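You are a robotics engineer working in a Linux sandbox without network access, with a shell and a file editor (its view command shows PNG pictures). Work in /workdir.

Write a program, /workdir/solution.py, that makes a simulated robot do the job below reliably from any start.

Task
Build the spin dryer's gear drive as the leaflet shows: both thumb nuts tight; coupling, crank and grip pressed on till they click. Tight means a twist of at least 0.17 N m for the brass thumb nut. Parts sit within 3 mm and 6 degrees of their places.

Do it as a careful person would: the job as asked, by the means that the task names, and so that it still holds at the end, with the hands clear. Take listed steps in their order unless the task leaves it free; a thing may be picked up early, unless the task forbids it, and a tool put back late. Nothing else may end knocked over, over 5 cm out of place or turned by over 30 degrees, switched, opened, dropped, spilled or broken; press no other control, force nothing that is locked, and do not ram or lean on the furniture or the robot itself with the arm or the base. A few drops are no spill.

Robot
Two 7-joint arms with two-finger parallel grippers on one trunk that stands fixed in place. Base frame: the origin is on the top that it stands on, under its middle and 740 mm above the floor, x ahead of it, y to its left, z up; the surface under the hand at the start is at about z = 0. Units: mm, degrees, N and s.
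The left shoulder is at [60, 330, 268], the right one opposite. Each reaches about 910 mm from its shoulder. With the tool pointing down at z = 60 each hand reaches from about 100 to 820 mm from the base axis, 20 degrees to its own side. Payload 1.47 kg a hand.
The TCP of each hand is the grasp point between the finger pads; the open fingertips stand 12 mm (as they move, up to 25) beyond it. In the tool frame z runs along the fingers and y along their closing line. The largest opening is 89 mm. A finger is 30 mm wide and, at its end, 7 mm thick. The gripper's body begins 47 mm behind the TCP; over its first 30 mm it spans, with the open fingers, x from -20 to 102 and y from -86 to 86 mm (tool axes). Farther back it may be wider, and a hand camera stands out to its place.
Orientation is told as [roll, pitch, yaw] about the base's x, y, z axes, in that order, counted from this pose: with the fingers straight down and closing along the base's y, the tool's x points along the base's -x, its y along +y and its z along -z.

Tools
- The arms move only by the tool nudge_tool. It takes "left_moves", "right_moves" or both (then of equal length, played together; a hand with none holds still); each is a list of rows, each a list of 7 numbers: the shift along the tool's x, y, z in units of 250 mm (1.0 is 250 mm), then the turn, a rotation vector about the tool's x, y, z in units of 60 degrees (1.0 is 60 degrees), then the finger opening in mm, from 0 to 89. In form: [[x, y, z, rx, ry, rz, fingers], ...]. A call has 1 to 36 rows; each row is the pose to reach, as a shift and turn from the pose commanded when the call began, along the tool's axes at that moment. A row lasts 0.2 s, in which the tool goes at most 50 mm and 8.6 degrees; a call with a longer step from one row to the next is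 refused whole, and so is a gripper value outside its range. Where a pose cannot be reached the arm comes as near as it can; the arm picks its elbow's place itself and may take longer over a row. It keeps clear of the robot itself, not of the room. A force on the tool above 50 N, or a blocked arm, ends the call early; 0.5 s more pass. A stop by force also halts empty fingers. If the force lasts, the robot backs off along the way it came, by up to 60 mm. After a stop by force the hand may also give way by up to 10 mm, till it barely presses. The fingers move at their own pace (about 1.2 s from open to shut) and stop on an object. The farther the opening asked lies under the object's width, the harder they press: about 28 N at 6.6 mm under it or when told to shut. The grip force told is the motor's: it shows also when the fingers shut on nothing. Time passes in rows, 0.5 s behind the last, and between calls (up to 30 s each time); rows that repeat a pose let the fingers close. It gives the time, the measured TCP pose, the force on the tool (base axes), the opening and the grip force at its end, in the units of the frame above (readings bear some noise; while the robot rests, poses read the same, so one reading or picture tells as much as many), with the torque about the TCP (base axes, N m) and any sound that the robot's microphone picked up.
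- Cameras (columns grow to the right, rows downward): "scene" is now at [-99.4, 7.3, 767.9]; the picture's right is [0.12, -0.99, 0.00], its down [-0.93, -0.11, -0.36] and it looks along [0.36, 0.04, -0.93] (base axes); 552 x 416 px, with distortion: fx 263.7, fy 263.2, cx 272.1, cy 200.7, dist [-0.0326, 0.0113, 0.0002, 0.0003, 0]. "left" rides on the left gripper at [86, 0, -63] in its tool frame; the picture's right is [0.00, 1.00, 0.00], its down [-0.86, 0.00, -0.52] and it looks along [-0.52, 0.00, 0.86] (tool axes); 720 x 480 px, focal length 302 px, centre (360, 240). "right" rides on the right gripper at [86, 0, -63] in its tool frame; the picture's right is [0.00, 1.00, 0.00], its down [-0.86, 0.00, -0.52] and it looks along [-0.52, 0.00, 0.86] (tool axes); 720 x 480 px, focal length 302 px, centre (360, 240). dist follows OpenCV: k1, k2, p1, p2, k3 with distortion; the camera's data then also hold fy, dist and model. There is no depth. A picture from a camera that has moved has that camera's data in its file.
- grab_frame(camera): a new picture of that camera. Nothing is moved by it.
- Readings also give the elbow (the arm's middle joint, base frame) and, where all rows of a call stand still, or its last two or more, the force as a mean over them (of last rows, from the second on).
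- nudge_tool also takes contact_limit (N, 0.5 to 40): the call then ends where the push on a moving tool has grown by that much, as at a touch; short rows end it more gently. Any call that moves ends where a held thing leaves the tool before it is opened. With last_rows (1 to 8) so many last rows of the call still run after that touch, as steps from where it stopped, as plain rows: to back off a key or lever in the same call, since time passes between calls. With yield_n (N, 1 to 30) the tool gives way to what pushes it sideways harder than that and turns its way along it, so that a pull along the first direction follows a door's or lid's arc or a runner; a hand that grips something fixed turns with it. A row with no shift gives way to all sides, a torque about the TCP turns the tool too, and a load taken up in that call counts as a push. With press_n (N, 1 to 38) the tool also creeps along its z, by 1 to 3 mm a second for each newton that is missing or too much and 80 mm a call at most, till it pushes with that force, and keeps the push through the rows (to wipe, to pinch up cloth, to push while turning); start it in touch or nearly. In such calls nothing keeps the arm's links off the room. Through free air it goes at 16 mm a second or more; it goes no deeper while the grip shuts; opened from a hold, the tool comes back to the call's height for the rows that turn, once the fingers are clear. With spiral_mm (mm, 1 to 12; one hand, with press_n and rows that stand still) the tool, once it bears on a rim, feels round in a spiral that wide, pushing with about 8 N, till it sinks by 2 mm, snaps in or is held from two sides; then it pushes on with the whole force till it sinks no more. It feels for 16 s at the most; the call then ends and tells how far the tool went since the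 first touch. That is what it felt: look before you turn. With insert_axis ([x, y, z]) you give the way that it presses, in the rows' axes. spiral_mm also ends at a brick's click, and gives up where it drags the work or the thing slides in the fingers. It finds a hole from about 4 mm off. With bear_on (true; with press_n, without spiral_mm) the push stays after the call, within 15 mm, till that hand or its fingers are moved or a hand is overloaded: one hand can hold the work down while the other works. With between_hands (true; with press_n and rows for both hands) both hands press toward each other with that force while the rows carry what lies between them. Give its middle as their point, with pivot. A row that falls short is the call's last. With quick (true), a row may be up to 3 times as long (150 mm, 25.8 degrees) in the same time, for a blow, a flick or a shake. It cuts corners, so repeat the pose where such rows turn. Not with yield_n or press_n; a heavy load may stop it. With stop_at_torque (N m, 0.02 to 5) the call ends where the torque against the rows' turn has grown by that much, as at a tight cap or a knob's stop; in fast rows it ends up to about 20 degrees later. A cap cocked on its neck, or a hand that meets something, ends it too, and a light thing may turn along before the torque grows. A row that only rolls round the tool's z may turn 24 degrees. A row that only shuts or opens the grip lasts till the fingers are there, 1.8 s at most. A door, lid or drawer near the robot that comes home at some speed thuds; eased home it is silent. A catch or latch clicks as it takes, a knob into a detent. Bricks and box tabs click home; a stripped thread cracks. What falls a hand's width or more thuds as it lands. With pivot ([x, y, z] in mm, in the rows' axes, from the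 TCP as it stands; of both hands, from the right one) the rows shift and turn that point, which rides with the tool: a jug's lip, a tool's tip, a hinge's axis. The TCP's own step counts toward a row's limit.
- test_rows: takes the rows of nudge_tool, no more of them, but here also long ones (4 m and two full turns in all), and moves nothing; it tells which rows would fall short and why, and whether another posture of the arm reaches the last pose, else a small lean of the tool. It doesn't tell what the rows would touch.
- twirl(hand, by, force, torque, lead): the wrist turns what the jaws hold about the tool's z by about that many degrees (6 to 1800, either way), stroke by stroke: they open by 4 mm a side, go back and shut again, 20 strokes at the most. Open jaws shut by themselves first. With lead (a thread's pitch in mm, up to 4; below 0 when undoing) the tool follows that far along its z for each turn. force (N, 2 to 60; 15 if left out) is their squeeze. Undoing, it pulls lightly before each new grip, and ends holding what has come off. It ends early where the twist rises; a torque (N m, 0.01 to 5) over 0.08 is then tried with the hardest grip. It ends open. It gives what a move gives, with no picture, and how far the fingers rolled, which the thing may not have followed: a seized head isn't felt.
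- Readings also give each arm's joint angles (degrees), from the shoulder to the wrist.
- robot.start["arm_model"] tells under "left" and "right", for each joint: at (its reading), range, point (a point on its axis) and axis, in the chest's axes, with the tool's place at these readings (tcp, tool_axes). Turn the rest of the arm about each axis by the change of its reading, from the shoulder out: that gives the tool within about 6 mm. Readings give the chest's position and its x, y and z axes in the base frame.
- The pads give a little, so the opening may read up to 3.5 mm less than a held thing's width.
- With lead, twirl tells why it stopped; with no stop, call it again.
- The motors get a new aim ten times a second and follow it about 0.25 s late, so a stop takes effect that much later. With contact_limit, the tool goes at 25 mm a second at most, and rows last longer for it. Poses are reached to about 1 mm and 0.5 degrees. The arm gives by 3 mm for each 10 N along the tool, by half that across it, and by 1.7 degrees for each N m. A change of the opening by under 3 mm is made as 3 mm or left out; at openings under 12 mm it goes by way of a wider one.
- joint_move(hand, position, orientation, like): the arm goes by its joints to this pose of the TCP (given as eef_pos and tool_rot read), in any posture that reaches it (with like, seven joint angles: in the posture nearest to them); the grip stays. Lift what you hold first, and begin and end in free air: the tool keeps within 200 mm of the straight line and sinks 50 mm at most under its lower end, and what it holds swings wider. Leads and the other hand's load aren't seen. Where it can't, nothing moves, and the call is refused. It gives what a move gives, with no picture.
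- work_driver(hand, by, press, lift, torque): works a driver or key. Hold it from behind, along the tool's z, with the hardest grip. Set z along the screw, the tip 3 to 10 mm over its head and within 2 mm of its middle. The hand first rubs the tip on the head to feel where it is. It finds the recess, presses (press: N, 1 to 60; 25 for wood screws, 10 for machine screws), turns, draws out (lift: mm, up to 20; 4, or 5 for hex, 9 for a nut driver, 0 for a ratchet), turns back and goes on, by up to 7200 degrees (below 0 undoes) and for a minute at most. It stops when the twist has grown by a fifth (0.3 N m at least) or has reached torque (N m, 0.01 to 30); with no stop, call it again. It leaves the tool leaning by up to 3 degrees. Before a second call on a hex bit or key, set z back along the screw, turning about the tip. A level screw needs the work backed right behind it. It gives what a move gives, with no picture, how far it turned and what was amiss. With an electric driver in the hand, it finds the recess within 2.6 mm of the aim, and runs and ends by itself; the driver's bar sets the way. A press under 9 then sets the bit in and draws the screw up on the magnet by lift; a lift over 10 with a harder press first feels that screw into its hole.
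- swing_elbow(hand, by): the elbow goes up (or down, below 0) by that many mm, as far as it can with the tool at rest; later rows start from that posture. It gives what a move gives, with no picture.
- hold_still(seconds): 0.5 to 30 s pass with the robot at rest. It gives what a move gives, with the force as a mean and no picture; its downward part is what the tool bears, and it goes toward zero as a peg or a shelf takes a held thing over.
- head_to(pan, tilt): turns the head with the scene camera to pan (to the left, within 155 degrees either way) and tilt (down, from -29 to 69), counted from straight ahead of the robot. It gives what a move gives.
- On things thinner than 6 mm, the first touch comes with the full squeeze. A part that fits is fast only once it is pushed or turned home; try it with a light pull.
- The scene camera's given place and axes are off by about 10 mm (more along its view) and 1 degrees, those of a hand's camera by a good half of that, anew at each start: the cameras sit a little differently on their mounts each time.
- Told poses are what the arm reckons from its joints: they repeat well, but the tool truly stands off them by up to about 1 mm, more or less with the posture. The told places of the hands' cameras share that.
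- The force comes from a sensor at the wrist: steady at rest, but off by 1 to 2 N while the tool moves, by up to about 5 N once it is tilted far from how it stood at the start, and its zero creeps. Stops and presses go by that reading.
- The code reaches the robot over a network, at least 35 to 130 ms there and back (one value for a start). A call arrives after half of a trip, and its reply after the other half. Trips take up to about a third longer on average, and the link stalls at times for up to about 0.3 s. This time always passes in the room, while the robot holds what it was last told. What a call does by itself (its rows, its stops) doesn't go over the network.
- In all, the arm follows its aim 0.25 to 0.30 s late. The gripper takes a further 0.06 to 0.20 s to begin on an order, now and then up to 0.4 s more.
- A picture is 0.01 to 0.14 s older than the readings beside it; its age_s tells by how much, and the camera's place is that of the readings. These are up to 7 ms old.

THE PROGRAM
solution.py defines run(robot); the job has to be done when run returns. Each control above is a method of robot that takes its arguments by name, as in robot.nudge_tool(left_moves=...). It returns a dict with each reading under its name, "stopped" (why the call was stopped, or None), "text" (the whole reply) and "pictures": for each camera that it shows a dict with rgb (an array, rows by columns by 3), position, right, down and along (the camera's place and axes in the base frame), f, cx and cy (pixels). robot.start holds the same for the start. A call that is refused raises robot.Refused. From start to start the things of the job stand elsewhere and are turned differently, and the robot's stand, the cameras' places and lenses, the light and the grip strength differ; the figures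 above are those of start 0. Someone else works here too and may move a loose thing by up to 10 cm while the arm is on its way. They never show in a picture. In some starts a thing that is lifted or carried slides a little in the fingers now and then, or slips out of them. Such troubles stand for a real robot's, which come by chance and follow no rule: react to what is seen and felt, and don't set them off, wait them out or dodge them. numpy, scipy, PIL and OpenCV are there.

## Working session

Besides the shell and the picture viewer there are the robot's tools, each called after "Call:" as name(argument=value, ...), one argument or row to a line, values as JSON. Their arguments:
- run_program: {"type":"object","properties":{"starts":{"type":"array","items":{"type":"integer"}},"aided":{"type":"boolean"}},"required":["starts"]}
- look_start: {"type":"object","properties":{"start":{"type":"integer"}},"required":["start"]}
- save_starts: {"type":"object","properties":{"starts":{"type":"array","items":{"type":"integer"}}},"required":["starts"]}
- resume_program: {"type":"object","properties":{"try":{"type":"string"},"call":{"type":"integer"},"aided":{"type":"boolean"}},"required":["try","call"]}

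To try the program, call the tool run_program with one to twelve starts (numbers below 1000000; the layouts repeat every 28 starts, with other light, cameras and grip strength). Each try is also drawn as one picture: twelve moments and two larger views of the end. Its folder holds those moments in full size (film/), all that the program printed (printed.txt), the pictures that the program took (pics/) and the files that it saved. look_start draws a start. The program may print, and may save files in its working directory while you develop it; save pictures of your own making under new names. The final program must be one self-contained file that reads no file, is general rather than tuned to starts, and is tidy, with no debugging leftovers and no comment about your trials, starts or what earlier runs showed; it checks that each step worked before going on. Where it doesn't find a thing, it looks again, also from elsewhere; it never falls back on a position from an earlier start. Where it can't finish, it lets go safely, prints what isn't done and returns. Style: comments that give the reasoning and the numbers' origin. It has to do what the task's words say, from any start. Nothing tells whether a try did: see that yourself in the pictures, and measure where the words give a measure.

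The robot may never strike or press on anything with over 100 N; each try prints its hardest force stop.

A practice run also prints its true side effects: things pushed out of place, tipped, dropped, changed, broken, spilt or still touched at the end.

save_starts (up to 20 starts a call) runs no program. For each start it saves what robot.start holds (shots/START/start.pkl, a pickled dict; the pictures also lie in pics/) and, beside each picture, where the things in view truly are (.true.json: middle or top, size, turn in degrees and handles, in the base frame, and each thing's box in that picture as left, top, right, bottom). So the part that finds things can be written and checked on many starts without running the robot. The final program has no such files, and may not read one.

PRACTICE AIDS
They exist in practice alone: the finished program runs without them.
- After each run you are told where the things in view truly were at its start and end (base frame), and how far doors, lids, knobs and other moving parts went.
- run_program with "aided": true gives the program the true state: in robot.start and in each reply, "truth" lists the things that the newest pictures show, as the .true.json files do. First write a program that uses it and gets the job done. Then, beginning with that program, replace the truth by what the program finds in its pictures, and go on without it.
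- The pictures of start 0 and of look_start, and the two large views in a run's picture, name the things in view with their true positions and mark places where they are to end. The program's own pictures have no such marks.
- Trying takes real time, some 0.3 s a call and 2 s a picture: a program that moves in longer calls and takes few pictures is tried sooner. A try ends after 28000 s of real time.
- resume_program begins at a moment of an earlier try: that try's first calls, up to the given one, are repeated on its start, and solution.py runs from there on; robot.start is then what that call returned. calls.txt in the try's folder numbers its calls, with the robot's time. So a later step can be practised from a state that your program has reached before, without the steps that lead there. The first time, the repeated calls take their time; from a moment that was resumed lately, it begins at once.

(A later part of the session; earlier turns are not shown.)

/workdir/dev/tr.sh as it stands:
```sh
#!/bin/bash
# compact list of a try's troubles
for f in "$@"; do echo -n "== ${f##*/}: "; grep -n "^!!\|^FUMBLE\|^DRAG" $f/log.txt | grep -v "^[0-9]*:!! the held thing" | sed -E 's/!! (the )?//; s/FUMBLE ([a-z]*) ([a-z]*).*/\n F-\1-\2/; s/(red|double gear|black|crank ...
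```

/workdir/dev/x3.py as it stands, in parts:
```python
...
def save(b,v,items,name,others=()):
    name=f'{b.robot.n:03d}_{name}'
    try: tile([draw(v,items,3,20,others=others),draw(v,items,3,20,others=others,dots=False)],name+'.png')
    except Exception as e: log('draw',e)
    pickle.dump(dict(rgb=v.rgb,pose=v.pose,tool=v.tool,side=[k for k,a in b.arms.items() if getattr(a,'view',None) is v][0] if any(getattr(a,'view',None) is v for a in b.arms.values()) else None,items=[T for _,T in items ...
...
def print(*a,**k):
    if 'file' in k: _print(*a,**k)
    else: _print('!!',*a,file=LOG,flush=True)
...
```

Call:
run_program(
  starts=[25,26,0,1,2,3,4,19],
  aided=true,
)

```text
start 25: the program ran to its end; ended at 1160 s after 549 calls; force stops 0; side effects: none; picture: runs/035_start25/film.png
truly, at the start (base frame, mm): red pinion middle [136.0, 165.0, 28.0], turned 12.0 degrees; white double gear middle [221.0, 316.0, 16.0], turned -175.0 degrees; black spacer middle [147.0, 17.0, 7.0], turned 30.0 degrees; yellow crank gear middle [394.0, 305.0, 31.0], turned -154.0 degrees; silver bridge plate middle [290.0, -165.0, 18.0], turned -94.0 degrees; brass thumb nut middle [324.0, 57.0, 7.0], turned -170.0 degrees; brass thumb nut middle [211.0, 233.0, 7.0], turned 39.0 degrees; green coupling middle [381.0, -236.0, 8.0], turned 57.0 degrees; grey crank middle [195.0, -318.0, 11.0], turned 98.0 degrees; black crank grip middle [207.0, -103.0, 11.0], turned 116.0 degrees; gear drive leaflet middle [547.0, 146.0, 133.0], turned -93.0 degrees; bridge rest middle [290.0, -168.0, 7.0], turned -94.0 degrees
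truly, at the end (base frame, mm): white double gear middle [229.0, 68.0, 28.0], turned -35.0 degrees; yellow crank gear middle [231.0, 104.0, 54.0], turned -35.0 degrees; silver bridge plate middle [230.0, 74.0, 48.0], turned -94.0 degrees; brass thumb nut middle [235.0, 162.0, 59.0], turned 35.0 degrees; brass thumb nut middle [224.0, -13.0, 58.0], turned 7.0 degrees; green coupling middle [227.0, 35.0, 67.0], turned -31.0 degrees; grey crank middle [233.0, 135.0, 93.0], turned -95.0 degrees; black crank grip middle [236.0, 167.0, 105.0], turned 161.0 degrees; gear drive leaflet middle [547.0, 146.0, 133.0], turned -93.0 degrees; bridge rest middle [291.0, -171.0, 7.0], turned -92.0 degrees
done: 10 troubles 15 cpu 137

start 26: the program ran to its end; ended at 1370 s after 616 calls; force stops 0; side effects: none; picture: runs/035_start26/film.png
truly, at the start (base frame, mm): red pinion middle [103.0, -165.0, 28.0], turned -77.0 degrees; white double gear middle [329.0, -14.0, 16.0], turned -58.0 degrees; black spacer middle [541.0, -255.0, 7.0], turned 76.0 degrees; yellow crank gear middle [225.0, -171.0, 31.0], turned -156.0 degrees; silver bridge plate middle [330.0, -443.0, 18.0], turned -78.0 degrees; brass thumb nut middle [460.0, -371.0, 7.0], turned 49.0 degrees; brass thumb nut middle [454.0, -439.0, 7.0], turned 89.0 degrees; green coupling middle [531.0, -510.0, 8.0], turned -114.0 degrees; black crank grip middle [253.0, -361.0, 11.0], turned 120.0 degrees; bridge rest middle [330.0, -445.0, 7.0], turned -78.0 degrees; gear drive leaflet middle [671.0, -143.0, 133.0], turned -83.0 degrees
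truly, at the end (base frame, mm): white double gear middle [366.0, -254.0, 28.0], turned -164.0 degrees; yellow crank gear middle [361.0, -218.0, 54.0], turned -84.0 degrees; silver bridge plate middle [365.0, -248.0, 48.0], turned -83.0 degrees; brass thumb nut middle [376.0, -335.0, 58.0], turned -57.0 degrees; brass thumb nut middle [354.0, -161.0, 58.0], turned 108.0 degrees; green coupling middle [370.0, -288.0, 68.0], turned 13.0 degrees; grey crank middle [356.0, -187.0, 93.0], turned -82.0 degrees; black crank grip middle [352.0, -155.0, 104.0], turned -77.0 degrees; gear drive leaflet middle [671.0, -143.0, 133.0], turned -83.0 degrees; yellow spares bin middle [562.0, 332.0, 35.0], turned -85.0 degrees; bridge rest middle [331.0, -445.0, 7.0], turned -78.0 degrees; yellow spares bin middle [343.0, 314.0, 35.0], turned -80.0 degrees
done: 10 troubles 18 cpu 165

start 0: the program ran to its end; ended at 1571 s after 769 calls; force stops 0; side effects: none; picture: runs/035_start0/film.png
truly, at the start (base frame, mm): red pinion middle [354.0, 391.0, 28.0], turned 146.0 degrees; white double gear middle [301.0, 190.0, 16.0], turned 124.0 degrees; black spacer middle [138.0, 193.0, 7.0], turned 121.0 degrees; yellow crank gear middle [235.0, 384.0, 31.0], turned 52.0 degrees; silver bridge plate middle [215.0, -46.0, 18.0], turned -96.0 degrees; brass thumb nut middle [138.0, 134.0, 7.0], turned -155.0 degrees; brass thumb nut middle [102.0, 18.0, 7.0], turned 108.0 degrees; green coupling middle [327.0, 48.0, 8.0], turned -68.0 degrees; grey crank middle [37.0, 119.0, 11.0], turned 80.0 degrees; black crank grip middle [281.0, -231.0, 11.0], turned -77.0 degrees; gear drive leaflet middle [499.0, 139.0, 133.0], turned -85.0 degrees; yellow spares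 bin middle [489.0, 737.0, 35.0], turned -93.0 degrees; bridge rest middle [214.0, -48.0, 7.0], turned -96.0 degrees; yellow spares bin middle [269.0, 751.0, 35.0], turned -88.0 degrees
truly, at the end (base frame, mm): red pinion middle [208.0, 152.0, 40.0], turned -159.0 degrees; white double gear middle [210.0, 185.0, 28.0], turned 22.0 degrees; yellow crank gear middle [210.0, 223.0, 54.0], turned 151.0 degrees; silver bridge plate middle [209.0, 192.0, 48.0], turned -91.0 degrees; brass thumb nut middle [211.0, 280.0, 59.0], turned 56.0 degrees; brass thumb nut middle [208.0, 104.0, 58.0], turned 117.0 degrees; green coupling middle [208.0, 152.0, 68.0], turned -137.0 degrees; grey crank middle [209.0, 255.0, 92.0], turned -89.0 degrees; black crank grip middle [209.0, 287.0, 103.0], turned 145.0 degrees; gear drive leaflet middle [501.0, 139.0, 133.0], turned -85.0 degrees; bridge rest middle [214.0, -48.0, 7.0], turned -96.0 degrees
done: 10 troubles 20 cpu 205

start 1: the program ran to its end; ended at 259 s after 115 calls; force stops 0; side effects: none; picture: runs/035_start1/film.png
truly, at the start (base frame, mm): red pinion middle [210.0, 21.0, 28.0], turned 56.0 degrees; white double gear middle [392.0, -36.0, 16.0], turned -170.0 degrees; black spacer middle [493.0, -64.0, 7.0], turned -14.0 degrees; yellow crank gear middle [209.0, -224.0, 31.0], turned -54.0 degrees; silver bridge plate middle [458.0, -390.0, 18.0], turned -115.0 degrees; brass thumb nut middle [223.0, -70.0, 7.0], turned -159.0 degrees; brass thumb nut middle [402.0, -582.0, 7.0], turned -51.0 degrees; green coupling middle [308.0, -539.0, 8.0], turned 175.0 degrees; grey crank middle [223.0, -392.0, 11.0], turned 142.0 degrees; black crank grip middle [245.0, -672.0,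 11.0], turned -25.0 degrees; yellow spares bin middle [366.0, 294.0, 35.0], turned -84.0 degrees; yellow spares bin middle [586.0, 296.0, 35.0], turned -89.0 degrees; gear drive leaflet middle [646.0, -358.0, 133.0], turned -86.0 degrees
truly, at the end (base frame, mm): red pinion middle [356.0, -277.0, 18.0], turned 126.0 degrees; white double gear middle [392.0, -36.0, 16.0], turned -170.0 degrees; black spacer middle [493.0, -64.0, 7.0], turned -14.0 degrees; yellow crank gear middle [209.0, -224.0, 31.0], turned -54.0 degrees; silver bridge plate middle [458.0, -390.0, 18.0], turned -115.0 degrees; brass thumb nut middle [223.0, -70.0, 7.0], turned -159.0 degrees; brass thumb nut middle [402.0, -582.0, 7.0], turned -51.0 degrees; green coupling middle [308.0, -539.0, 8.0], turned 175.0 degrees; grey crank middle [223.0, -392.0, 11.0], turned 142.0 degrees; black crank grip middle [245.0, -672.0, 11.0], turned -25.0 degrees; bridge rest middle [457.0, -393.0, 7.0], turned -115.0 degrees; gear drive leaflet middle [646.0, -358.0, 133.0], turned -86.0 degrees; yellow spares bin middle [438.0, -834.0, 35.0], turned -92.0 degrees; yellow spares bin middle [656.0, -802.0, 35.0], turned -86.0 degrees
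done: 0 troubles 8 cpu 47

start 2: the program ran to its end; ended at 867 s after 420 calls; force stops 0; side effects: none; picture: runs/035_start2/film.png
truly, at the start (base frame, mm): white double gear middle [398.0, -92.0, 16.0], turned 24.0 degrees; black spacer middle [399.0, -8.0, 7.0], turned -98.0 degrees; yellow crank gear middle [235.0, 43.0, 31.0], turned 91.0 degrees; silver bridge plate middle [289.0, -434.0, 18.0], turned -93.0 degrees; brass thumb nut middle [360.0, -279.0, 7.0], turned 177.0 degrees; brass thumb nut middle [332.0, -189.0, 7.0], turned 67.0 degrees; green coupling middle [211.0, -325.0, 8.0], turned -1.0 degrees; grey crank middle [96.0, -83.0, 11.0], turned -78.0 degrees; black crank grip middle [170.0, -147.0, 11.0], turned 3.0 degrees; gear drive leaflet middle [576.0, -123.0, 133.0], turned -96.0 degrees; bridge rest middle [289.0, -436.0, 7.0], turned -93.0 degrees
truly, at the end (base frame, mm): red pinion middle [250.0, -210.0, 40.0], turned 64.0 degrees; white double gear middle [254.0, -177.0, 28.0], turned 178.0 degrees; yellow crank gear middle [259.0, -141.0, 54.0], turned 73.0 degrees; silver bridge plate middle [339.0, -179.0, 4.0], turned -84.0 degrees; brass thumb nut middle [382.0, -283.0, 7.0], turned 140.0 degrees; brass thumb nut middle [369.0, -187.0, 7.0], turned 51.0 degrees; green coupling middle [211.0, -325.0, 8.0], turned -1.0 degrees; grey crank middle [96.0, -83.0, 11.0], turned -78.0 degrees; black crank grip middle [170.0, -147.0, 11.0], turned 3.0 degrees; gear drive leaflet middle [576.0, -123.0, 133.0], turned -96.0 degrees; bridge rest middle [289.0, -436.0, 7.0], turned -93.0 degrees; yellow spares bin middle [594.0, 340.0, 35.0], turned -99.0 degrees
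done: 4 troubles 21 cpu 216

start 3: the program ran to its end; ended at 1155 s after 568 calls; force stops 0; side effects: none; picture: runs/035_start3/film.png
truly, at the start (base frame, mm): red pinion middle [104.0, -87.0, 28.0], turned -59.0 degrees; white double gear middle [179.0, 375.0, 16.0], turned -85.0 degrees; black spacer middle [170.0, 32.0, 7.0], turned 162.0 degrees; yellow crank gear middle [173.0, 263.0, 31.0], turned 106.0 degrees; silver bridge plate middle [310.0, -170.0, 18.0], turned -73.0 degrees; brass thumb nut middle [347.0, 98.0, 7.0], turned 168.0 degrees; brass thumb nut middle [245.0, -263.0, 7.0], turned 166.0 degrees; green coupling middle [116.0, 6.0, 8.0], turned 25.0 degrees; grey crank middle [187.0, -111.0, 11.0], turned -50.0 degrees; black crank grip middle [314.0, -323.0, 11.0], turned -93.0 degrees; yellow spares bin middle [377.0, -507.0, 35.0], turned -87.0 degrees; yellow spares bin middle [592.0, -455.0, 35.0], turned -81.0 degrees; gear drive leaflet middle [550.0, 77.0, 133.0], turned -76.0 degrees; bridge rest middle [311.0, -173.0, 7.0], turned -73.0 degrees
truly, at the end (base frame, mm): red pinion middle [241.0, 9.0, 40.0], turned -179.0 degrees; white double gear middle [236.0, 42.0, 28.0], turned -20.0 degrees; yellow crank gear middle [230.0, 78.0, 54.0], turned 137.0 degrees; silver bridge plate middle [234.0, 49.0, 49.0], turned -82.0 degrees; brass thumb nut middle [332.0, 92.0, 7.0], turned -155.0 degrees; brass thumb nut middle [245.0, -263.0, 7.0], turned 166.0 degrees; green coupling middle [116.0, 6.0, 8.0], turned 25.0 degrees; grey crank middle [187.0, -111.0, 11.0], turned -50.0 degrees; black crank grip middle [314.0, -323.0, 11.0], turned -93.0 degrees; gear drive leaflet middle [550.0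, 77.0, 133.0], turned -76.0 degrees; bridge rest middle [311.0, -173.0, 7.0], turned -73.0 degrees
done: 5 troubles 17 cpu 206

start 4: the program ran to its end; ended at 1243 s after 613 calls; force stops 0; side effects: none; picture: runs/035_start4/film.png
truly, at the start (base frame, mm): red pinion middle [446.0, 369.0, 28.0], turned 42.0 degrees; white double gear middle [231.0, 366.0, 16.0], turned 25.0 degrees; black spacer middle [290.0, 500.0, 7.0], turned 34.0 degrees; yellow crank gear middle [400.0, 487.0, 31.0], turned -23.0 degrees; silver bridge plate middle [463.0, -4.0, 18.0], turned -60.0 degrees; brass thumb nut middle [238.0, 120.0, 7.0], turned 34.0 degrees; brass thumb nut middle [214.0, -64.0, 7.0], turned 106.0 degrees; green coupling middle [389.0, 166.0, 8.0], turned 68.0 degrees; grey crank middle [206.0, 218.0, 11.0], turned 7.0 degrees; black crank grip middle [87.0, -112.0, 11.0], turned -95.0 degrees; yellow spares bin middle [425.0, 812.0, 35.0], turned -93.0 degrees; bridge rest middle [464.0, -6.0, 7.0], turned -60.0 degrees; gear drive leaflet middle [640.0, 313.0, 133.0], turned -87.0 degrees
truly, at the end (base frame, mm): red pinion middle [317.0, 220.0, 40.0], turned 147.0 degrees; white double gear middle [320.0, 253.0, 28.0], turned 29.0 degrees; yellow crank gear middle [324.0, 290.0, 54.0], turned 82.0 degrees; silver bridge plate middle [322.0, 259.0, 48.0], turned -96.0 degrees; brass thumb nut middle [330.0, 347.0, 58.0], turned 102.0 degrees; brass thumb nut middle [313.0, 172.0, 58.0], turned 66.0 degrees; green coupling middle [317.0, 220.0, 67.0], turned -42.0 degrees; grey crank middle [329.0, 321.0, 92.0], turned -97.0 degrees; black crank grip middle [333.0, 353.0, 103.0], turned -69.0 degrees; gear drive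 leaflet middle [640.0, 313.0, 133.0], turned -87.0 degrees; bridge rest middle [471.0, -2.0, 7.0], turned -57.0 degrees; yellow spares bin middle [547.0, -315.0, 35.0], turned -95.0 degrees
done: 10 troubles 19 cpu 157

start 19: the program ran to its end; ended at 1593 s after 747 calls; force stops 1, the hardest at 62 N; side effects: none; picture: runs/035_start19/film.png
truly, at the start (base frame, mm): red pinion middle [236.0, -111.0, 28.0], turned 142.0 degrees; white double gear middle [40.0, 128.0, 16.0], turned -156.0 degrees; black spacer middle [108.0, -135.0, 7.0], turned 125.0 degrees; yellow crank gear middle [89.0, 36.0, 31.0], turned 30.0 degrees; silver bridge plate middle [355.0, -153.0, 18.0], turned -40.0 degrees; brass thumb nut middle [497.0, -208.0, 7.0], turned -45.0 degrees; brass thumb nut middle [345.0, 98.0, 7.0], turned 78.0 degrees; green coupling middle [270.0, -216.0, 8.0], turned 53.0 degrees; grey crank middle [74.0, -215.0, 11.0], turned 114.0 degrees; black crank grip middle [439.0, -73.0, 11.0], turned 122.0 degrees; yellow spares bin middle [563.0, -429.0, 35.0], turned -63.0 degrees; gear drive leaflet middle [483.0, 182.0, 133.0], turned -65.0 degrees; bridge rest middle [357.0, -155.0, 7.0], turned -40.0 degrees; yellow spares bin middle [740.0, -297.0, 35.0], turned -57.0 degrees
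truly, at the end (base frame, mm): red pinion middle [234.0, -9.0, 40.0], turned -110.0 degrees; white double gear middle [216.0, 19.0, 28.0], turned 141.0 degrees; yellow crank gear middle [197.0, 50.0, 54.0], turned -43.0 degrees; silver bridge plate middle [212.0, 25.0, 49.0], turned -58.0 degrees; brass thumb nut middle [167.0, 99.0, 58.0], turned -61.0 degrees; brass thumb nut middle [259.0, -51.0, 64.0], turned -83.0 degrees; green coupling middle [270.0, -216.0, 8.0], turned 53.0 degrees; grey crank middle [74.0, -215.0, 11.0], turned 114.0 degrees; black crank grip middle [439.0, -73.0, 11.0], turned 122.0 degrees; bridge rest middle [357.0, -154.0, 7.0], turned -40.0 degrees; gear drive leaflet middle [483.0, 182.0, 133.0], turned -65.0 degrees
done: 6 troubles 31 cpu 297
```

```bash
cd /workdir; dev/tr.sh runs/035_start*
```

```text
== 035_start0: 53: F-pinion-over;57:pinion slipped;90: F-white-entry;95:white slipped;126:spacer slipped;241: F-yellow-mid;245:yellow slipped;306: F-bridge-rise;310:bridge slipped;446: F-nut-rise;450:nut slipped;714:crank grip slipped;764: F-grip-mid;768:crank grip slipped;803:left arm stop the held thing left the tool;804:crank grip slipped;862:right arm stop the held thing left the tool;863:crank grip slipped;900:right arm stop the held thing left the tool;904:crank grip slipped;
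== 035_start1: 48: F-pinion-over;52:pinion slipped;75:fingers missed the pinion;88:fingers missed the pinion;104:fingers missed the pinion;119:fingers missed the pinion;134:fingers missed the pinion;149:fingers missed the pinion;
== 035_start19: 40: F-pinion-mid;44:pinion slipped;103: F-white-rise;107:white slipped;165: F-spacer-rise;169:spacer slipped;255: F-yellow-rise;259:yellow slipped;361: F-bridge-mid;365:bridge slipped;386:bridge otherwise;397:bridge gone;420:bridge gone;436:DRAG bridge;443:bridge gone;462:DRAG bridge;468:bridge gone;476:there is no room to look from several sides;499:bridge otherwise;516:fingers missed the bridge plate;529:bridge gone;615: F-nut-entry;620:nut slipped;703: F-nut-mid;707:nut slipped;784:nut is not on its pin;882:nut is not on its pin;923:nut is not on its pin;937:nut is not on its pin;963:left arm stop the held thing left the tool;964:nut slipped;1005:nut is not on its pin;1046:nut is not on its pin;
== 035_start2: 57: F-pinion-mid;61:pinion slipped;159: F-white-entry;164:white slipped;222:spacer gone;242: F-spacer-mid;246:spacer slipped;311: F-yellow-rise;315:yellow slipped;374: F-bridge-entry;379:bridge slipped;407:bridge gone;425:bridge otherwise;437:fingers missed the bridge plate;448:bridge gone;468:DRAG bridge;475:bridge gone;499:bridge gone;516:DRAG bridge;524:bridge otherwise;533:DRAG bridge;539:bridge gone;546:there is no room to look from several sides;563:DRAG bridge;568:bridge gone;
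== 035_start25: 43: F-pinion-over;47:pinion slipped;146: F-white-mid;150:white slipped;212: F-spacer-over;216:spacer slipped;305: F-bridge-mid;309:bridge slipped;332:bridge otherwise;380: F-nut-rise;384:nut slipped;561: F-coupling-over;565:coupling slipped;693: F-grip-entry;698:crank grip slipped;
== 035_start26: 46: F-pinion-entry;65:pinion won't go on;130: F-white-mid;134:white slipped;194: F-spacer-rise;198:spacer slipped;256: F-yellow-over;260:yellow slipped;355: F-bridge-over;359:bridge slipped;418: F-nut-over;422:nut slipped;498: F-nut-mid;502:nut slipped;599: F-coupling-rise;603:coupling slipped;754: F-grip-over;758:crank grip slipped;
== 035_start3: 61: F-pinion-mid;65:pinion slipped;289: F-white-mid;293:white slipped;474: F-bridge-entry;479:bridge slipped;574: F-nut-mid;578:nut slipped;604:nut otherwise;644:nut gone;662:nut otherwise;694:nut sits too high;700:nut otherwise;709:nut gone;754:nut otherwise;762:nut otherwise;770:nut otherwise;
== 035_start4: 41: F-pinion-mid;45:pinion slipped;105: F-white-mid;109:white slipped;202: F-spacer-mid;206:spacer slipped;288: F-bridge-rise;292:bridge slipped;424: F-nut-mid;428:nut slipped;524: F-coupling-mid;528:coupling slipped;595:coupling otherwise;602:coupling otherwise;652: F-crank-rise;656:crank slipped;764:crank grip otherwise;785: F-grip-entry;790:crank grip slipped;
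```

```bash
cd /workdir && sed -n 46,106p runs/035_start1/log.txt | cut -c1-210; ls runs/035_start1/*.png | tail -22 | xargs -n1 basename | tr '\n' ' '
```

```text
#39 joint hand=right | t90 333.1 -136.6 129.7 / 0.4 0.1 -155.5 F -0.1 -0.1 0.4 Tz 0.01 w 12.3 27.4 q 31 -18 5 152 2 45 10  
#40 joint hand=right | t94 347.3 -307.7 131.8 / 0.1 0 49.6 F 0 0 0.3 Tz 0.01 w 12.3 28.0 q 3 -28 2 160 1 48 134  
FUMBLE pinion over [ 347. -308.  132.]
#41 nudge r1[0 0 0 0 0 0 20.3] | t95 347.2 -307.6 131.8 / 0.1 0 49.6 F -0.1 -0.1 0.4 Tz 0.0 w 20.9 0.1   
#42 nudge r1[0 0 0 0 0 0 0] | t96 347.2 -307.6 131.7 / 0.1 0 49.6 F 0 0 0.4 Tz 0.0 w 0.0 23.1   
!! the held thing left the tool
!! the red pinion slipped out of the fingers
CIRCLE [ 347. -308.  132.]
#43 joint hand=right | t97 322.2 -351.2 169.4 / -0.1 0.1 60 F -0.1 -0.2 0.3 Tz 0.03 w 0.0 22.7 q -6 -40 1 161 1 59 115  
#44 nudge r1[0 0 0 0 0 0 50] | t99 322.4 -351.2 169.4 / -0.1 0.2 60.1 F 0 0 0 Tz 0.01 w 50.4 0.0   
#45 grab_ camera=right 
#46 joint hand=right | t102 390.6 -332.4 169.6 / 0 -0.1 150.2 F -0.2 -0.1 0.3 Tz 0.0 w 50.4 0.0 q 0 -23 0 150 0 54 30  
#47 grab_ camera=right 
#48 joint hand=right | t104 372.4 -264.4 170.3 / -0.1 -0.2 -119.8 F -0.1 -0.2 0.3 Tz 0.01 w 50.4 0.0 q 12 -26 -1 151 0 54 -48  
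#49 grab_ camera=right 
#50 joint hand=right | t107 303.2 -282.6 169.9 / 0.1 -0.1 -30 F 0.1 -0.1 0.2 Tz 0.01 w 50.4 0.0 q 12 -44 -1 163 0 61 -139  
#51 grab_ camera=right 
  FREE pinion 0.47 [ 336.8 -295.4   20.2] y157.2 t98.5 on base [ 27.2 -10.   20.2] y-116.0 t98.5 TRUTH d[ 0.7 -0.2 -1.9] y121.0 t98 z[-1.0, 36.0] 4s
TAKE pinion right [-22.5   6.8  34.4] lean 57 rate 2.7 cpu 28
#52 nudge r1[0 0 0 0 0 0 28.6] | t116 303.4 -282.6 170 / 0.1 -0.1 -30 F 0.1 -0.1 0 Tz 0.01 w 28.4 0.0   
#53 joint hand=right | t118 343.5 -270.1 164 / -18.7 -9.8 -83 F -0.5 -0.3 -0.1 Tz 0.03 w 28.4 0.0 q 17 -14 0 141 -6 73 -76  
#54 joint hand=right | t120 387 -252.1 113.4 / 0.1 -41.9 -139 F -0.3 0.3 0.5 Tz 0.1 w 28.4 0.0 q 20 16 3 118 -13 86 -12  
#55 grab_ camera=right 
  seen pinion [ 334.8 -297.7   20.2] y157.5 t98.5 d [-2.  -2.3] m0.50 TRUTH d[-1.4 -2.5 -1.9] y121.0 t98 z[-1.0, 36.0]
#56 nudge r19[26.5 -0.1 77.1 -0.1 -0.1 -0.2 28.6] contact_limit=8 | t124 362.2 -272.6 38.4 / 0 -42 -138.8 F -1.4 0 3.2 Tz 0.11 w 28.4 0.0   
#57 grab_ camera=right 
  seen pinion [ 333.4 -297.9   20.2] y156.2 t98.5 d [-1.4 -0.2] m0.38 TRUTH d[-2.4 -3.1 -1.9] y121.0 t98 z[-1.0, 36.0]
#58 nudge r3[-0.6 0.9 0.6 0.8 0 0.9 28.6] contact_limit=8 | t126 362.6 -273 38.4 / -0.1 -42 -139.8 F -0.7 2.3 3.9 Tz 0.14 w 28.4 0.0   
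#59 nudge r1[0 0 0 0 0 0 0] | t127 360.6 -270.5 39 / -0.3 -41.9 -139.6 F -6 6.5 5 Tz 0.02 w 18.5 28.2   
!! the fingers missed the red pinion
#60 nudge r1[0 0 0 0 0 0 26.5] | t129 360.4 -270.4 39 / -0.2 -41.9 -139.6 F -0.6 -0.1 0 Tz 0.09 w 26.0 0.0   
#61 nudge r7[-26.6 -0.1 -69.5 0 0 0 26.5] | t131 383 -256.1 107.1 / -0.1 -41.9 -139.6 F -0.3 0.1 0 Tz 0.08 w 26.0 0.0   
TAKE pinion right [-20.6   6.2  36.2] lean 43 rate 0.6 cpu 30
#62 nudge r1[0 0 0 0 0 0 28.6] | t135 382.9 -256.2 107 / -0.2 -41.9 -139.7 F -0.3 0.1 0 Tz 0.09 w 28.8 0.0   
#63 joint hand=right | t139 392.3 -248.6 106.4 / 0.2 56 40.2 F -0.6 0.3 0.2 Tz 0.14 w 28.8 0.1 q 24 30 0 105 -13 99 168  
#64 grab_ camera=right 
  seen pinion [ 335.9 -297.2   20.2] y158.1 t98.5 d [2.5 0.7] m0.48 TRUTH d[-0.5 -1.7 -1.9] y123.0 t98 z[-1.0, 36.0]
#65 nudge r18[-38.4 0.2 68.7 1.6 0 -1 28.6] contact_limit=8 | t144 364.6 -271.2 36.7 / -0.4 56.2 41.3 F -1.6 0.8 0.8 Tz 0.13 w 29.3 0.5   
#66 grab_ camera=right 
  seen pinion [ 336.6 -296.8   20.2] y158.7 t98.5 d [0.7 0.5] m0.49 TRUTH d[-0.1 -1.  -1.9] y123.0 t98 z[-1.0, 36.0]
#67 nudge r3[-1 0.2 -0.6 0.7 -0.2 -0.7 28.6] contact_limit=8 | t145 365.6 -270.4 36.6 / 0.4 55.8 42.9 F -0.9 0.3 3 Tz 0.12 w 28.8 0.0   
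#68 nudge r1[0 0 0 0 0 0 0] | t151 363.5 -266.9 36.8 / 0.7 55.9 43.2 F -6.2 6.8 5.3 Tz 0.07 w 18.0 27.8   
!! the fingers missed the red pinion
#69 nudge r1[0 0 0 0 0 0 26] | t152 363.4 -266.9 36.7 / 0.5 55.8 43.1 F -0.5 0.3 0 Tz 0.13 w 25.5 0.0   
#70 nudge r7[32.6 0.2 -61.6 0 0 0 26] | t154 389.6 -247.8 97.4 / 0.5 55.8 43.1 F -0.4 0.6 0.1 Tz 0.14 w 25.5 0.0   
TAKE pinion left [-17.5   5.3  36.9] lean 29 rate 0.6 cpu 33
#71 nudge l1[0 0 0 0 0 0 28.6] | t159 497 12.4 210.2 / -0.1 0.1 -66 F 0 -0.3 -0.3 Tz 0.0 w 28.8 0.0   
#72 joint hand=right | t161 453.4 -154.9 350.7 / -0.1 0.1 54.1 F -0.3 0 -0.3 Tz 0.01 w 25.5 0.1 q 22 -9 1 107 0 82 150  
#73 joint hand=right | t163 481 -239.5 419.8 / 0.2 0 42 F -0.3 0.2 -0.2 Tz 0.01 w 25.5 0.1 q 16 -6 -4 92 0 94 150  
#74 joint hand=left | t167 437.3 -118.9 130.4 / 27 -23.6 161.9 F 0.1 -0.3 -0.3 Tz -0.01 w 28.8 0.1 q 36 36 2 86 34 73 11  
#75 joint hand=left | t170 399.3 -239.4 98.1 / 0.5 70.1 43.2 F 0.3 0.1 -0.4 Tz 0.01 w 28.8 0.1 q 37 58 5 70 66 82 -127  
#76 grab_ camera=left 
  seen pinion [ 338.1 -298.1   20.2] y162.6 t98.5 d [ 1.6 -1.4] m0.49 TRUTH d[ 0.2 -1.1 -1.9] y127.0 t98 z[-1.0, 36.0]
#77 nudge l18[-45.9 0.7 65.2 3.6 -0.1 -1.1 28.6] contact_limit=8 | t175 365.6 -268.9 34.3 / 0 70.1 46.1 F 0 2.2 2.2 Tz -0.06 w 29.3 0.7   
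#78 grab_ camera=left 
  seen pinion [ 339.1 -299.4   20.2] y165.5 t98.5 d [ 1.  -1.2] m0.46 TRUTH d[ 0.1 -1.3 -1.9] y127.0 t98 z[-1.0, 36.0]
#79 nudge l3[-1 0.2 1.6 3.1 -0.1 -1.1 28.6] contact_limit=8 | t176 365.9 -268.1 34.3 / 0.7 70.1 50 F -0.2 6.5 6.3 Tz -0.1 w 29.9 2.9   
#80 nudge l1[0 0 0 0 0 0 0] | t182 362.9 -265.5 34.4 / 0.9 69.8 49.5 F -6.6 17.8 11.7 Tz -0.41 w 18.0 27.9   
!! the fingers missed the red pinion
#81 nudge l1[0 0 0 0 0 0 26] | t184 362.8 -265.4 34.4 / 0.7 69.8 49.3 F 0.2 0.1 -0.2 Tz 0.01 w 25.5 0.0   
#82 nudge l7[36.4 0.2 -52.2 0 0 0 26] | t186 387.6 -241.8 83.7 / -0.7 69.8 48.9 F 0 0.1 -0.3 Tz 0.03 w 25.5 0.0   
032_pinion_seen.png 034_pinion_seen.png 038_pinion_shut.png 051_pinion_free.png 055_pinion_seen.png 057_pinion_seen.png 064_pinion_seen.png 066_pinion_seen.png 076_pinion_seen.png 078_pinion_seen.png 087_pinion_seen.png 089_pinion_seen.png 098_pinion_seen.png 100_pinion_seen.png 109_pinion_seen.png 111_pinion_seen.png film.png 
```

```bash
cd /workdir && cat dev/m.py; python3 dev/m.py 035_start1/ 051 064 2>&1 | tail -2
```

```text
# montage of the left halves (overlay) of saved pictures: m.py folder name...
import sys,glob,numpy as np,cv2
from PIL import Image
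exec(open('/workdir/dev/draw.py').read().split('def tile')[1].join(['def tile','']))
f=glob.glob('/workdir/runs/'+sys.argv[1]+'*')[0]; ims=[]
for n in sys.argv[2:]:
    p=sorted(glob.glob(f'{f}/{n}*.png'))[0]; im=np.array(Image.open(p).convert('RGB'))
    h,w=im.shape[:2]
    im=im[:,:w//2] if w>900 or (im[:,:w//2]==im[:,w-w//2:]).all(2).mean()>.5 else im[:h//2]
    s=min(1,520/max(im.shape[:2])); im=cv2.resize(im,None,fx=s,fy=s,interpolation=cv2.INTER_AREA).copy()
    cv2.putText(im,p.split('/')[-1][:-4],(3,14),0,.5,(255,255,0),1); ims.append(im)
tile(ims,'/workdir/dev/v.png')
      ~~~~~~~~~~~~~~~~~~~~~~~~~~~~~~~~~~^^^
IndexError: list index out of range
```

View /workdir/runs/035_start1/051_pinion_free.png

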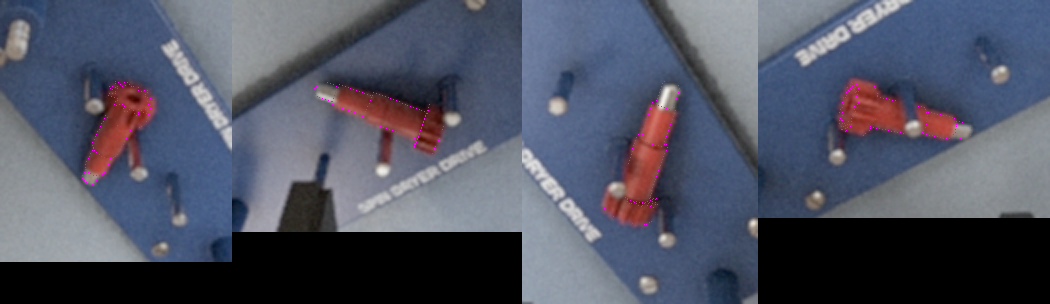

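```bash
cd /workdir && grep -n -v "^#" runs/035_start2/log.txt | awk -F: '$1>=372' | cut -c1-190; ls runs/035_start2/*bridge*.png | xargs -n1 basename | tr '\n' ' '
```

```text
374:FUMBLE bridge entry [ 299. -177.  124.]
377:!! the held thing left the tool
379:!! the silver bridge plate slipped out of the fingers
380:CIRCLE [ 300. -177.  151.]
390:  FREE bridge 0.42 [ 473.7 -128.5   23.4] y-93.4 t125.4 on base [-70.2 211.7  23.6] y4.1 t125.4 TRUTH d[147.9  45.8  12.3] y-84.0 t8 z[0.0, 19.0] 6s
400:TAKE bridge right [ -7.5 -13.3   3.5] lean 90 rate 15.6 cpu 133
406:  seen bridge None d [0. 0.] m0.37 TRUTH d[147.9  45.8  12.3] y-84.0 t8 z[0.0, 19.0]
407:!! the silver bridge plate is not where it was
409:CIRCLE [ 468. -128.   19.]
419:  FREE bridge 0.75 [ 320.9 -162.6   13.1] y96.4 t173.3 on base [-16.5  64.7  13.3] y-166.1 t173.3 TRUTH d[-1.7 11.6  0.6] y-84.0 t8 z[0.0, 19.0] 3s
420:TAKE bridge left [-55.    0.   26.6] lean 0 rate 17.9 cpu 140
424:  seen bridge [ 323.4 -173.1    5.6] y-83.5 t6.7 d [  1.7 -10.8] m0.73 TRUTH d[0.  0.8 0. ] y-84.0 t8 z[0.0, 19.0]
425:!! the silver bridge plate lies otherwise than it seemed
427:TAKE bridge left [55.   0.  26.6] lean 0 rate 21.9 cpu 142
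431:  seen bridge [ 323.4 -172.8    5.6] y-83.5 t6.7 d [0.1 0.2] m0.73 TRUTH d[0.1 1.  0. ] y-84.0 t8 z[0.0, 19.0]
434:  seen bridge [ 323.2 -171.9    5.6] y-83.5 t6.7 d [-0.2  0.9] m0.58 TRUTH d[-0.2  1.9  0. ] y-84.0 t8 z[0.0, 19.0]
437:!! the fingers missed the silver bridge plate
440:TAKE bridge right [54.7  0.  29.8] lean 25 rate 14.2 cpu 144
447:  seen bridge None d [0. 0.] m0.12 TRUTH d[-16.2   6.9   5. ] y-84.0 t0 z[0.0, 7.0]
448:!! the silver bridge plate is not where it was
450:CIRCLE [ 323. -172.    6.]
462:  FREE bridge 0.66 [ 491.3 -164.8   10.5] y84.0 t167.7 on base [-36.5 233.9  10.7] y-178.5 t167.7 TRUTH d[151.6  14.2   3.1] y-84.0 t0 z[0.0, 7.0] 9s
468:DRAG bridge
474:  seen bridge None d [0. 0.] m0.30 TRUTH d[151.6  14.2   3.1] y-84.0 t0 z[0.0, 7.0]
475:!! the silver bridge plate is not where it was
478:CIRCLE [ 490. -165.    4.]
488:  FREE bridge 0.88 [ 337.9 -178.3   11.3] y95.5 t165.4 on base [-3.1 83.6 11.6] y-167.0 t165.4 TRUTH d[-0.2  0.8  3.9] y-84.0 t0 z[0.0, 7.0] 5s
489:TAKE bridge left [ 3.  0. 31.] lean 21 rate 8.3 cpu 173
498:  seen bridge None d [0. 0.] m0.18 TRUTH d[-0.2  0.8  3.9] y-84.0 t0 z[0.0, 7.0]
499:!! the silver bridge plate is not where it was
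501:CIRCLE [ 340. -178.    5.]
513:  FREE bridge 0.54 [ 475.  -208.2   17.3] y-96.1 t96.9 on base [  8.7 223.5  17.5] y1.4 t96.9 TRUTH d[132.6 -28.9  12.8] y-84.0 t0 z[0.0, 7.0] 9s
516:DRAG bridge
523:  seen bridge [ 482.3 -160.2   17. ] y-96.1 t96.9 d [ 7.2 48.1] m0.50 TRUTH d[139.8  19.2  12.6] y-84.0 t0 z[0.0, 7.0]
524:!! the silver bridge plate lies otherwise than it seemed
533:DRAG bridge
538:  seen bridge None d [0. 0.] m0.17 TRUTH d[139.8  19.2  12.6] y-84.0 t0 z[0.0, 7.0]
539:!! the silver bridge plate is not where it was
542:CIRCLE [ 482. -160.   17.]
546:!! there is no room to look from several sides
547:CIRCLE [ 340. -178.    5.]
556:  FREE bridge 0.29 [496.6 -77.1  18.1] y82.3 t73.9 on base [-124.2  227.7   18.4] y179.8 t73.9 TRUTH d[154.3 102.4  15.1] y-84.0 t0 z[0.0, 7.0] 10s
563:DRAG bridge
567:  seen bridge None d [0. 0.] m0.18 TRUTH d[154.3 102.4  15.1] y-84.0 t0 z[0.0, 7.0]
568:!! the silver bridge plate is not where it was
258_bridge_seen.png 260_bridge_seen.png 264_bridge_shut.png 280_bridge_free.png 294_bridge_seen.png 304_bridge_free.png 307_bridge_seen.png 311_bridge_seen.png 313_bridge_seen.png 323_bridge_seen.png 335_bridge_free.png 345_bridge_seen.png 356_bridge_free.png 364_bridge_seen.png 376_bridge_free.png 384_bridge_seen.png 396_bridge_seen.png 409_bridge_free.png 418_bridge_seen.png 
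```

```bash
cd /workdir && sed -n 430,439p runs/035_start2/log.txt | cut -c1-200; python3 - <<'EOF'
from PIL import Image
ims=[Image.open(f'/workdir/runs/035_start2/{n}_bridge_free.png') for n in (280,335,356)]
print([i.size for i in ims])
ims=[i.resize((900,int(i.size[1]*900/i.size[0]))) for i in ims]
W=Image.new('RGB',(1800,max(ims[0].size[1]+ims[2].size[1],ims[1].size[1])))
W.paste(ims[0],(0,0));W.paste(ims[1],(900,0));W.paste(ims[2],(0,ims[0].size[1]));W.save('/workdir/dev/v.png');print(W.size)
EOF
```

```text
#311 grab_ camera=left 
  seen bridge [ 323.4 -172.8    5.6] y-83.5 t6.7 d [0.1 0.2] m0.73 TRUTH d[0.1 1.  0. ] y-84.0 t8 z[0.0, 19.0]
#312 nudge l18[1.9 3.9 79.3 -0.2 0 -0.1 48] contact_limit=8 | t630 326.8 -229.3 30.1 / -6 -2.1 96.9 F 0.4 -0.1 -0.2 Tz 0.0 w 46.8 0.0   
#313 grab_ camera=left 
  seen bridge [ 323.2 -171.9    5.6] y-83.5 t6.7 d [-0.2  0.9] m0.58 TRUTH d[-0.2  1.9  0. ] y-84.0 t8 z[0.0, 19.0]
#314 nudge l3[-1.4 0 0.5 0.2 -0.3 0.5 48] contact_limit=8 | t632 327.3 -228.3 29.9 / -6.4 -2.5 96.4 F 0.7 -0.2 -0.2 Tz 0.01 w 46.8 0.0   
#315 nudge l1[0 0 0 0 0 0 0] | t633 327.2 -232.8 39.7 / -6.6 -1.7 96.4 F -1.1 -1.4 10.9 Tz 0.04 w 13.6 28.0   
!! the fingers missed the silver bridge plate
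#316 nudge l1[0 0 0 0 0 0 21.6] | t635 327.4 -232.9 39.9 / -6.7 -1.6 96.4 F 0.6 -0.2 -0.1 Tz 0.01 w 21.9 0.1   
#317 nudge l7[-1 -4 -68.9 0 0 0 21.6] | t637 324.1 -230.9 98.6 / -6.3 -2.6 96.4 F 0.4 -0.3 -0.1 Tz 0.01 w 21.9 0.2   
[(1422, 690), (1570, 1214), (1072, 634)]
(1800, 968)
```

View /workdir/dev/v.png

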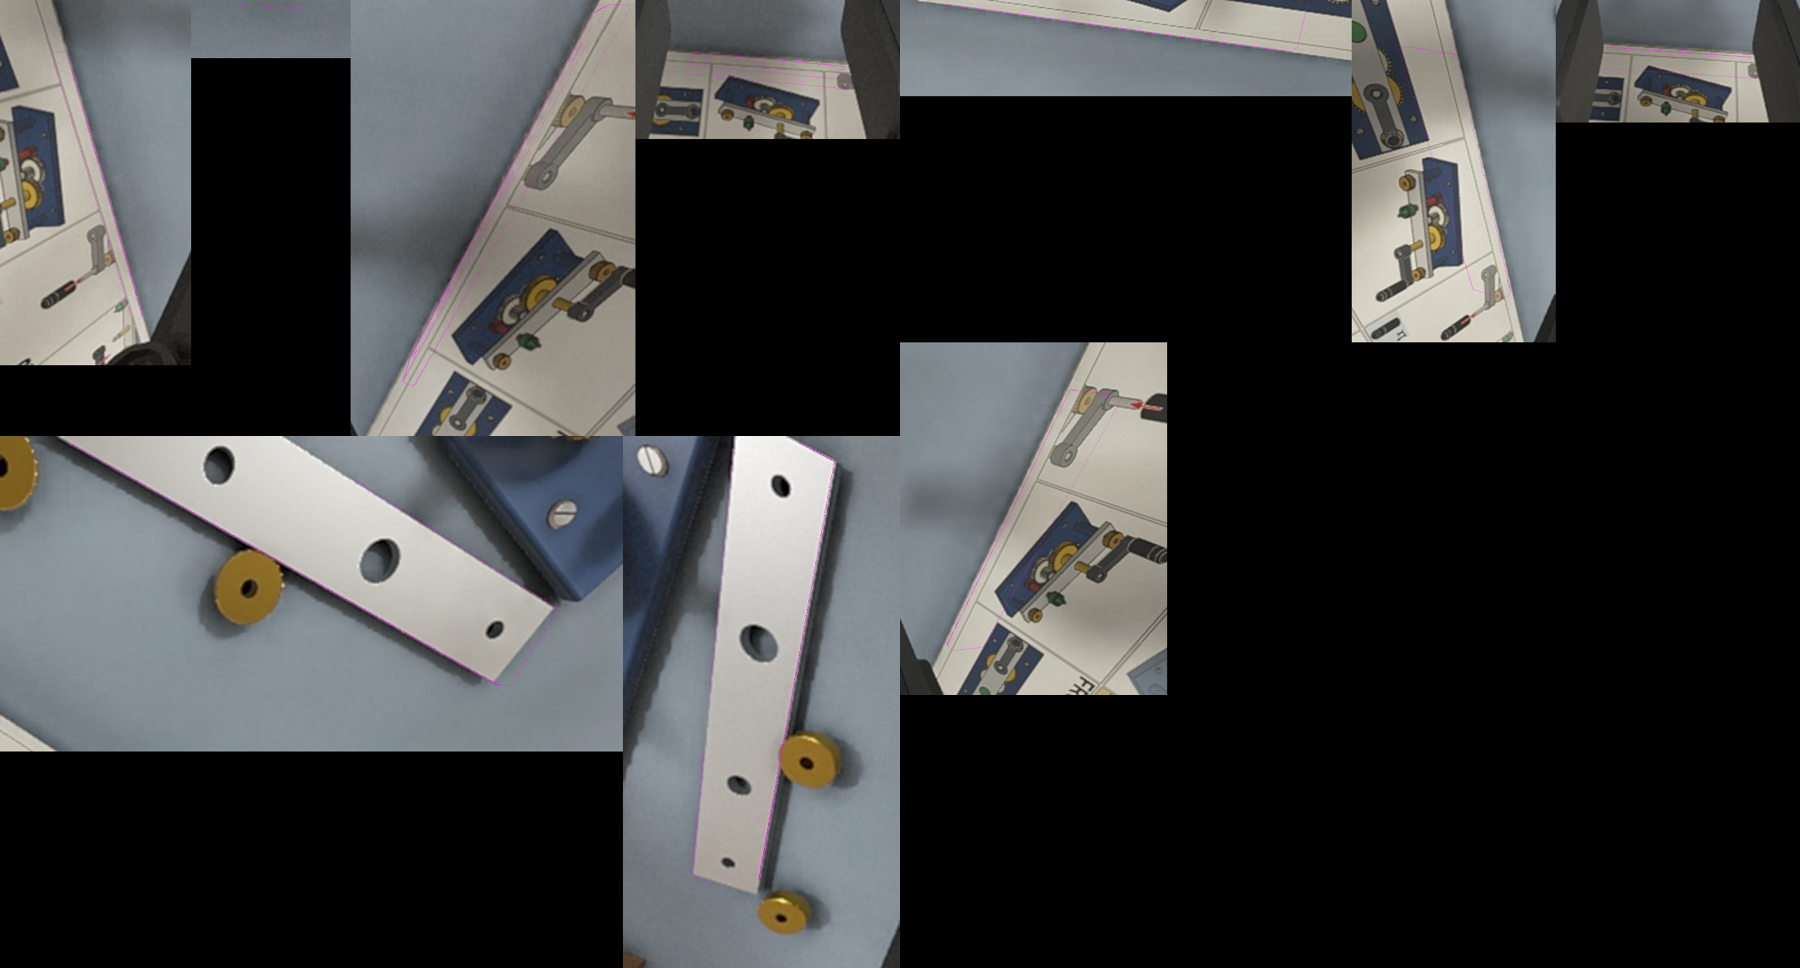

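```bash
cd /workdir && grep -n -v "^#" runs/035_start3/log.txt | awk -F: '$1>=572' | cut -c1-170; ls runs/035_start3/*nut*.png | xargs -n1 basename | tr '\n' ' '
```

```text
572:MOUNT nut spin 0 rate 7.4
574:FUMBLE nut mid [291. 144. 128.]
577:!! the held thing left the tool
578:!! the brass thumb nut slipped out of the fingers
579:CIRCLE [291. 144. 129.]
596:  FREE nut 0.63 [206.9 206.8   0. ] y0.7 t0.0 on base [-160.9   -4.2    0. ] y82.2 t0.0 TRUTH d[-0.1 -0.2 -0.5] y97.0 t180 z[0.0, 13.0] 4s
597:TAKE nut right [ 0.   0.  28.4] lean 0 rate 25.5 cpu 164
603:  seen nut [206.9 207.1  13. ] y-179.2 t180.0 d [0.1 0.3] m0.69 TRUTH d[-0.1  0.1 -0.5] y97.0 t180 z[0.0, 13.0]
604:!! the brass thumb nut lies otherwise than it seemed
606:TAKE nut left [ -5.2   9.1 -15.7] lean 131 rate 8.1 cpu 166
613:  seen nut [207.4 206.6  13. ] y-179.5 t180.0 d [ 0.5 -0.5] m0.75 TRUTH d[ 0.4 -0.4 -0.5] y97.0 t180 z[0.0, 13.0]
616:  seen nut [207.8 206.4  13. ] y-179.6 t180.0 d [ 0.4 -0.2] m0.46 TRUTH d[ 0.8 -0.6 -0.5] y97.0 t180 z[0.0, 13.0]
621:  held [-4.4 -0.4 17.2] m0.51 TRUTH d[-14.3 -27.9 -67.5] y97.0 t180 z[67.0, 80.0]
622:SETDOWN nut right
629:  load [-4.8 -0.3 16.9] [0.  4.8 0. ] m0.59 TRUTH d[ 0.7 -1.   0.2] y-180.0 t90 z[22.0, 57.0]
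634:TAKE nut right [-8.8 15.5 21.7] lean 55 rate 17.9 cpu 172
643:  seen nut None d [0. 0.] m0.14 TRUTH d[ -2.  -24.5   5.4] y122.0 t180 z[0.0, 13.0]
644:!! the brass thumb nut is not where it was
646:CIRCLE [330.  90.  12.]
655:  FREE nut 0.81 [331.3 120.4  13. ] y0.4 t180.0 on base [-57.1 106.2  13. ] y81.9 t180.0 TRUTH d[-0.7 -0.6 -0.5] y122.0 t180 z[0.0, 13.0] 3s
656:TAKE nut right [  0.   12.7 -15. ] lean 124 rate 12.4 cpu 179
661:  seen nut [331.9 119.4   0. ] y-179.5 t0.0 d [ 0.5 -1. ] m0.78 TRUTH d[-0.1 -1.6 -0.5] y122.0 t180 z[0.0, 13.0]
662:!! the brass thumb nut lies otherwise than it seemed
664:TAKE nut right [ 0.   0.  28.4] lean 0 rate 23.0 cpu 180
669:  seen nut [332.6 122.9   0. ] y-179.8 t0.0 d [0.8 3.5] m0.65 TRUTH d[ 0.6  1.9 -0.5] y122.0 t180 z[0.0, 13.0]
672:  seen nut [333.3 125.1   0. ] y180.0 t0.0 d [0.6 2.2] m0.31 TRUTH d[ 1.3  4.1 -0.5] y122.0 t180 z[0.0, 13.0]
677:  held [ 0.7  1.  29. ] m0.37 TRUTH d[  2.7   3.8 -79.5] y123.0 t180 z[80.0, 93.0]
678:MOUNT nut spin 165 rate 11.0
682:  load [ 1.8  0.9 28.4] [-0.   4.6  0. ] m0.52 TRUTH d[ 4.2 -4.4  0.4] y26.0 t180 z[75.0, 88.0]
683:  base [234.9  48.2   0. ] y-81.6 t0.0 m0.43 pinion:-8(0.59) white:0(0.22) yellow:-26(0.15)
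685:  insert to z 80.5
688:  gap 4.8 side [-6.   2.1]
692:  base [234.8  48.5   0. ] y-81.6 t0.0 m0.33 pinion:-12(0.39) white:0(0.15) yellow:29(0.15)
693:  INSPECT nut [ 0.2 -0.1 12.4] y165.3 t0.0 m0.36 TRUTH d[ 9.9 -6.7  6.9] y38.0 t147 z[50.0, 78.0]
694:!! the brass thumb nut sits too high
695:TAKE nut right [ 0.   0.  28.4] lean 0 rate 25.5 cpu 184
699:  seen nut [220.8 139.3  77.4] y-96.4 t180.0 d [-1.2  4. ] m0.41 TRUTH d[ 8.8 -2.7  6.9] y38.0 t147 z[50.0, 78.0]
700:!! the brass thumb nut lies otherwise than it seemed
702:TAKE nut left [-13.2  -7.6  -5. ] lean 145 rate 16.7 cpu 188
708:  seen nut None d [0. 0.] m0.17 TRUTH d[ 8.8 -2.7  6.9] y38.0 t147 z[50.0, 78.0]
709:!! the brass thumb nut is not where it was
711:CIRCLE [221. 139.  77.]
724:  FREE nut 0.68 [216.7 138.3  54.7] y160.6 t32.3 on base [-91.5  -4.8  54.7] y-117.8 t32.3 TRUTH d[ 1.8 -1.8 -3.8] y38.0 t147 z[50.0, 78.0] 4s
725:TAKE nut right [ 0.2 -0.  29.6] lean 18 rate 22.0 cpu 198
729:  seen nut [217.1 138.7  54.7] y160.9 t32.3 d [0.3 0.4] m0.72 TRUTH d[ 2.1 -1.5 -3.8] y38.0 t147 z[50.0, 78.0]
732:  seen nut [216.9 138.7  54.7] y160.1 t32.3 d [-0.2  0. ] m0.71 TRUTH d[ 2.  -1.4 -3.8] y38.0 t147 z[50.0, 78.0]
737:  held [-9.1 -0.  28.6] m0.69 TRUTH d[  9.   -4.8 -81.8] y39.0 t147 z[128.0, 156.0]
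738:SETDOWN nut right
743:  load [-9.   0.  28.4] [-0. -0. -0.] m0.73 TRUTH d[ 0.3 -0.2 -4.4] y-158.0 t179 z[24.0, 37.0]
748:TAKE nut right [ 0.   0.  28.4] lean 0 rate 21.1 cpu 201
753:  seen nut [331.4  91.   13. ] y144.0 t180.0 d [1.4 1. ] m0.73 TRUTH d[-0.6 -1.  -0.5] y-155.0 t180 z[0.0, 13.0]
754:!! the brass thumb nut lies otherwise than it seemed
756:TAKE nut right [-11.   -6.3 -15. ] lean 124 rate 12.9 cpu 203
761:  seen nut [332.1  90.3   0. ] y-35.8 t0.0 d [ 0.8 -0.8] m0.76 TRUTH d[ 0.1 -1.7 -0.5] y-155.0 t180 z[0.0, 13.0]
762:!! the brass thumb nut lies otherwise than it seemed
764:TAKE nut right [ 0.   0.  28.4] lean 0 rate 21.2 cpu 205
769:  seen nut [331.4  91.2  13. ] y144.2 t180.0 d [-0.8  1. ] m0.72 TRUTH d[-0.6 -0.8 -0.5] y-155.0 t180 z[0.0, 13.0]
770:!! the brass thumb nut lies otherwise than it seemed
420_nut_seen.png 422_nut_seen.png 426_nut_shut.png 445_nut_free.png 450_nut_seen.png 457_nut_seen.png 459_nut_seen.png 463_nut_shut.png 469_nut_load.png 481_nut_seen.png 490_nut_free.png 494_nut_seen.png 499_nut_seen.png 501_nut_seen.png 505_nut_shut.png 508_nut_load.png 514_nut_after.png 517_nut_seen.png 523_nut_seen.png 536_nut_free.png 539_nut_seen.png 541_nut_seen.png 545_nut_shut.png 549_nut_load.png 557_nut_seen.png 562_nut_seen.png 567_nut_seen.png 
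```

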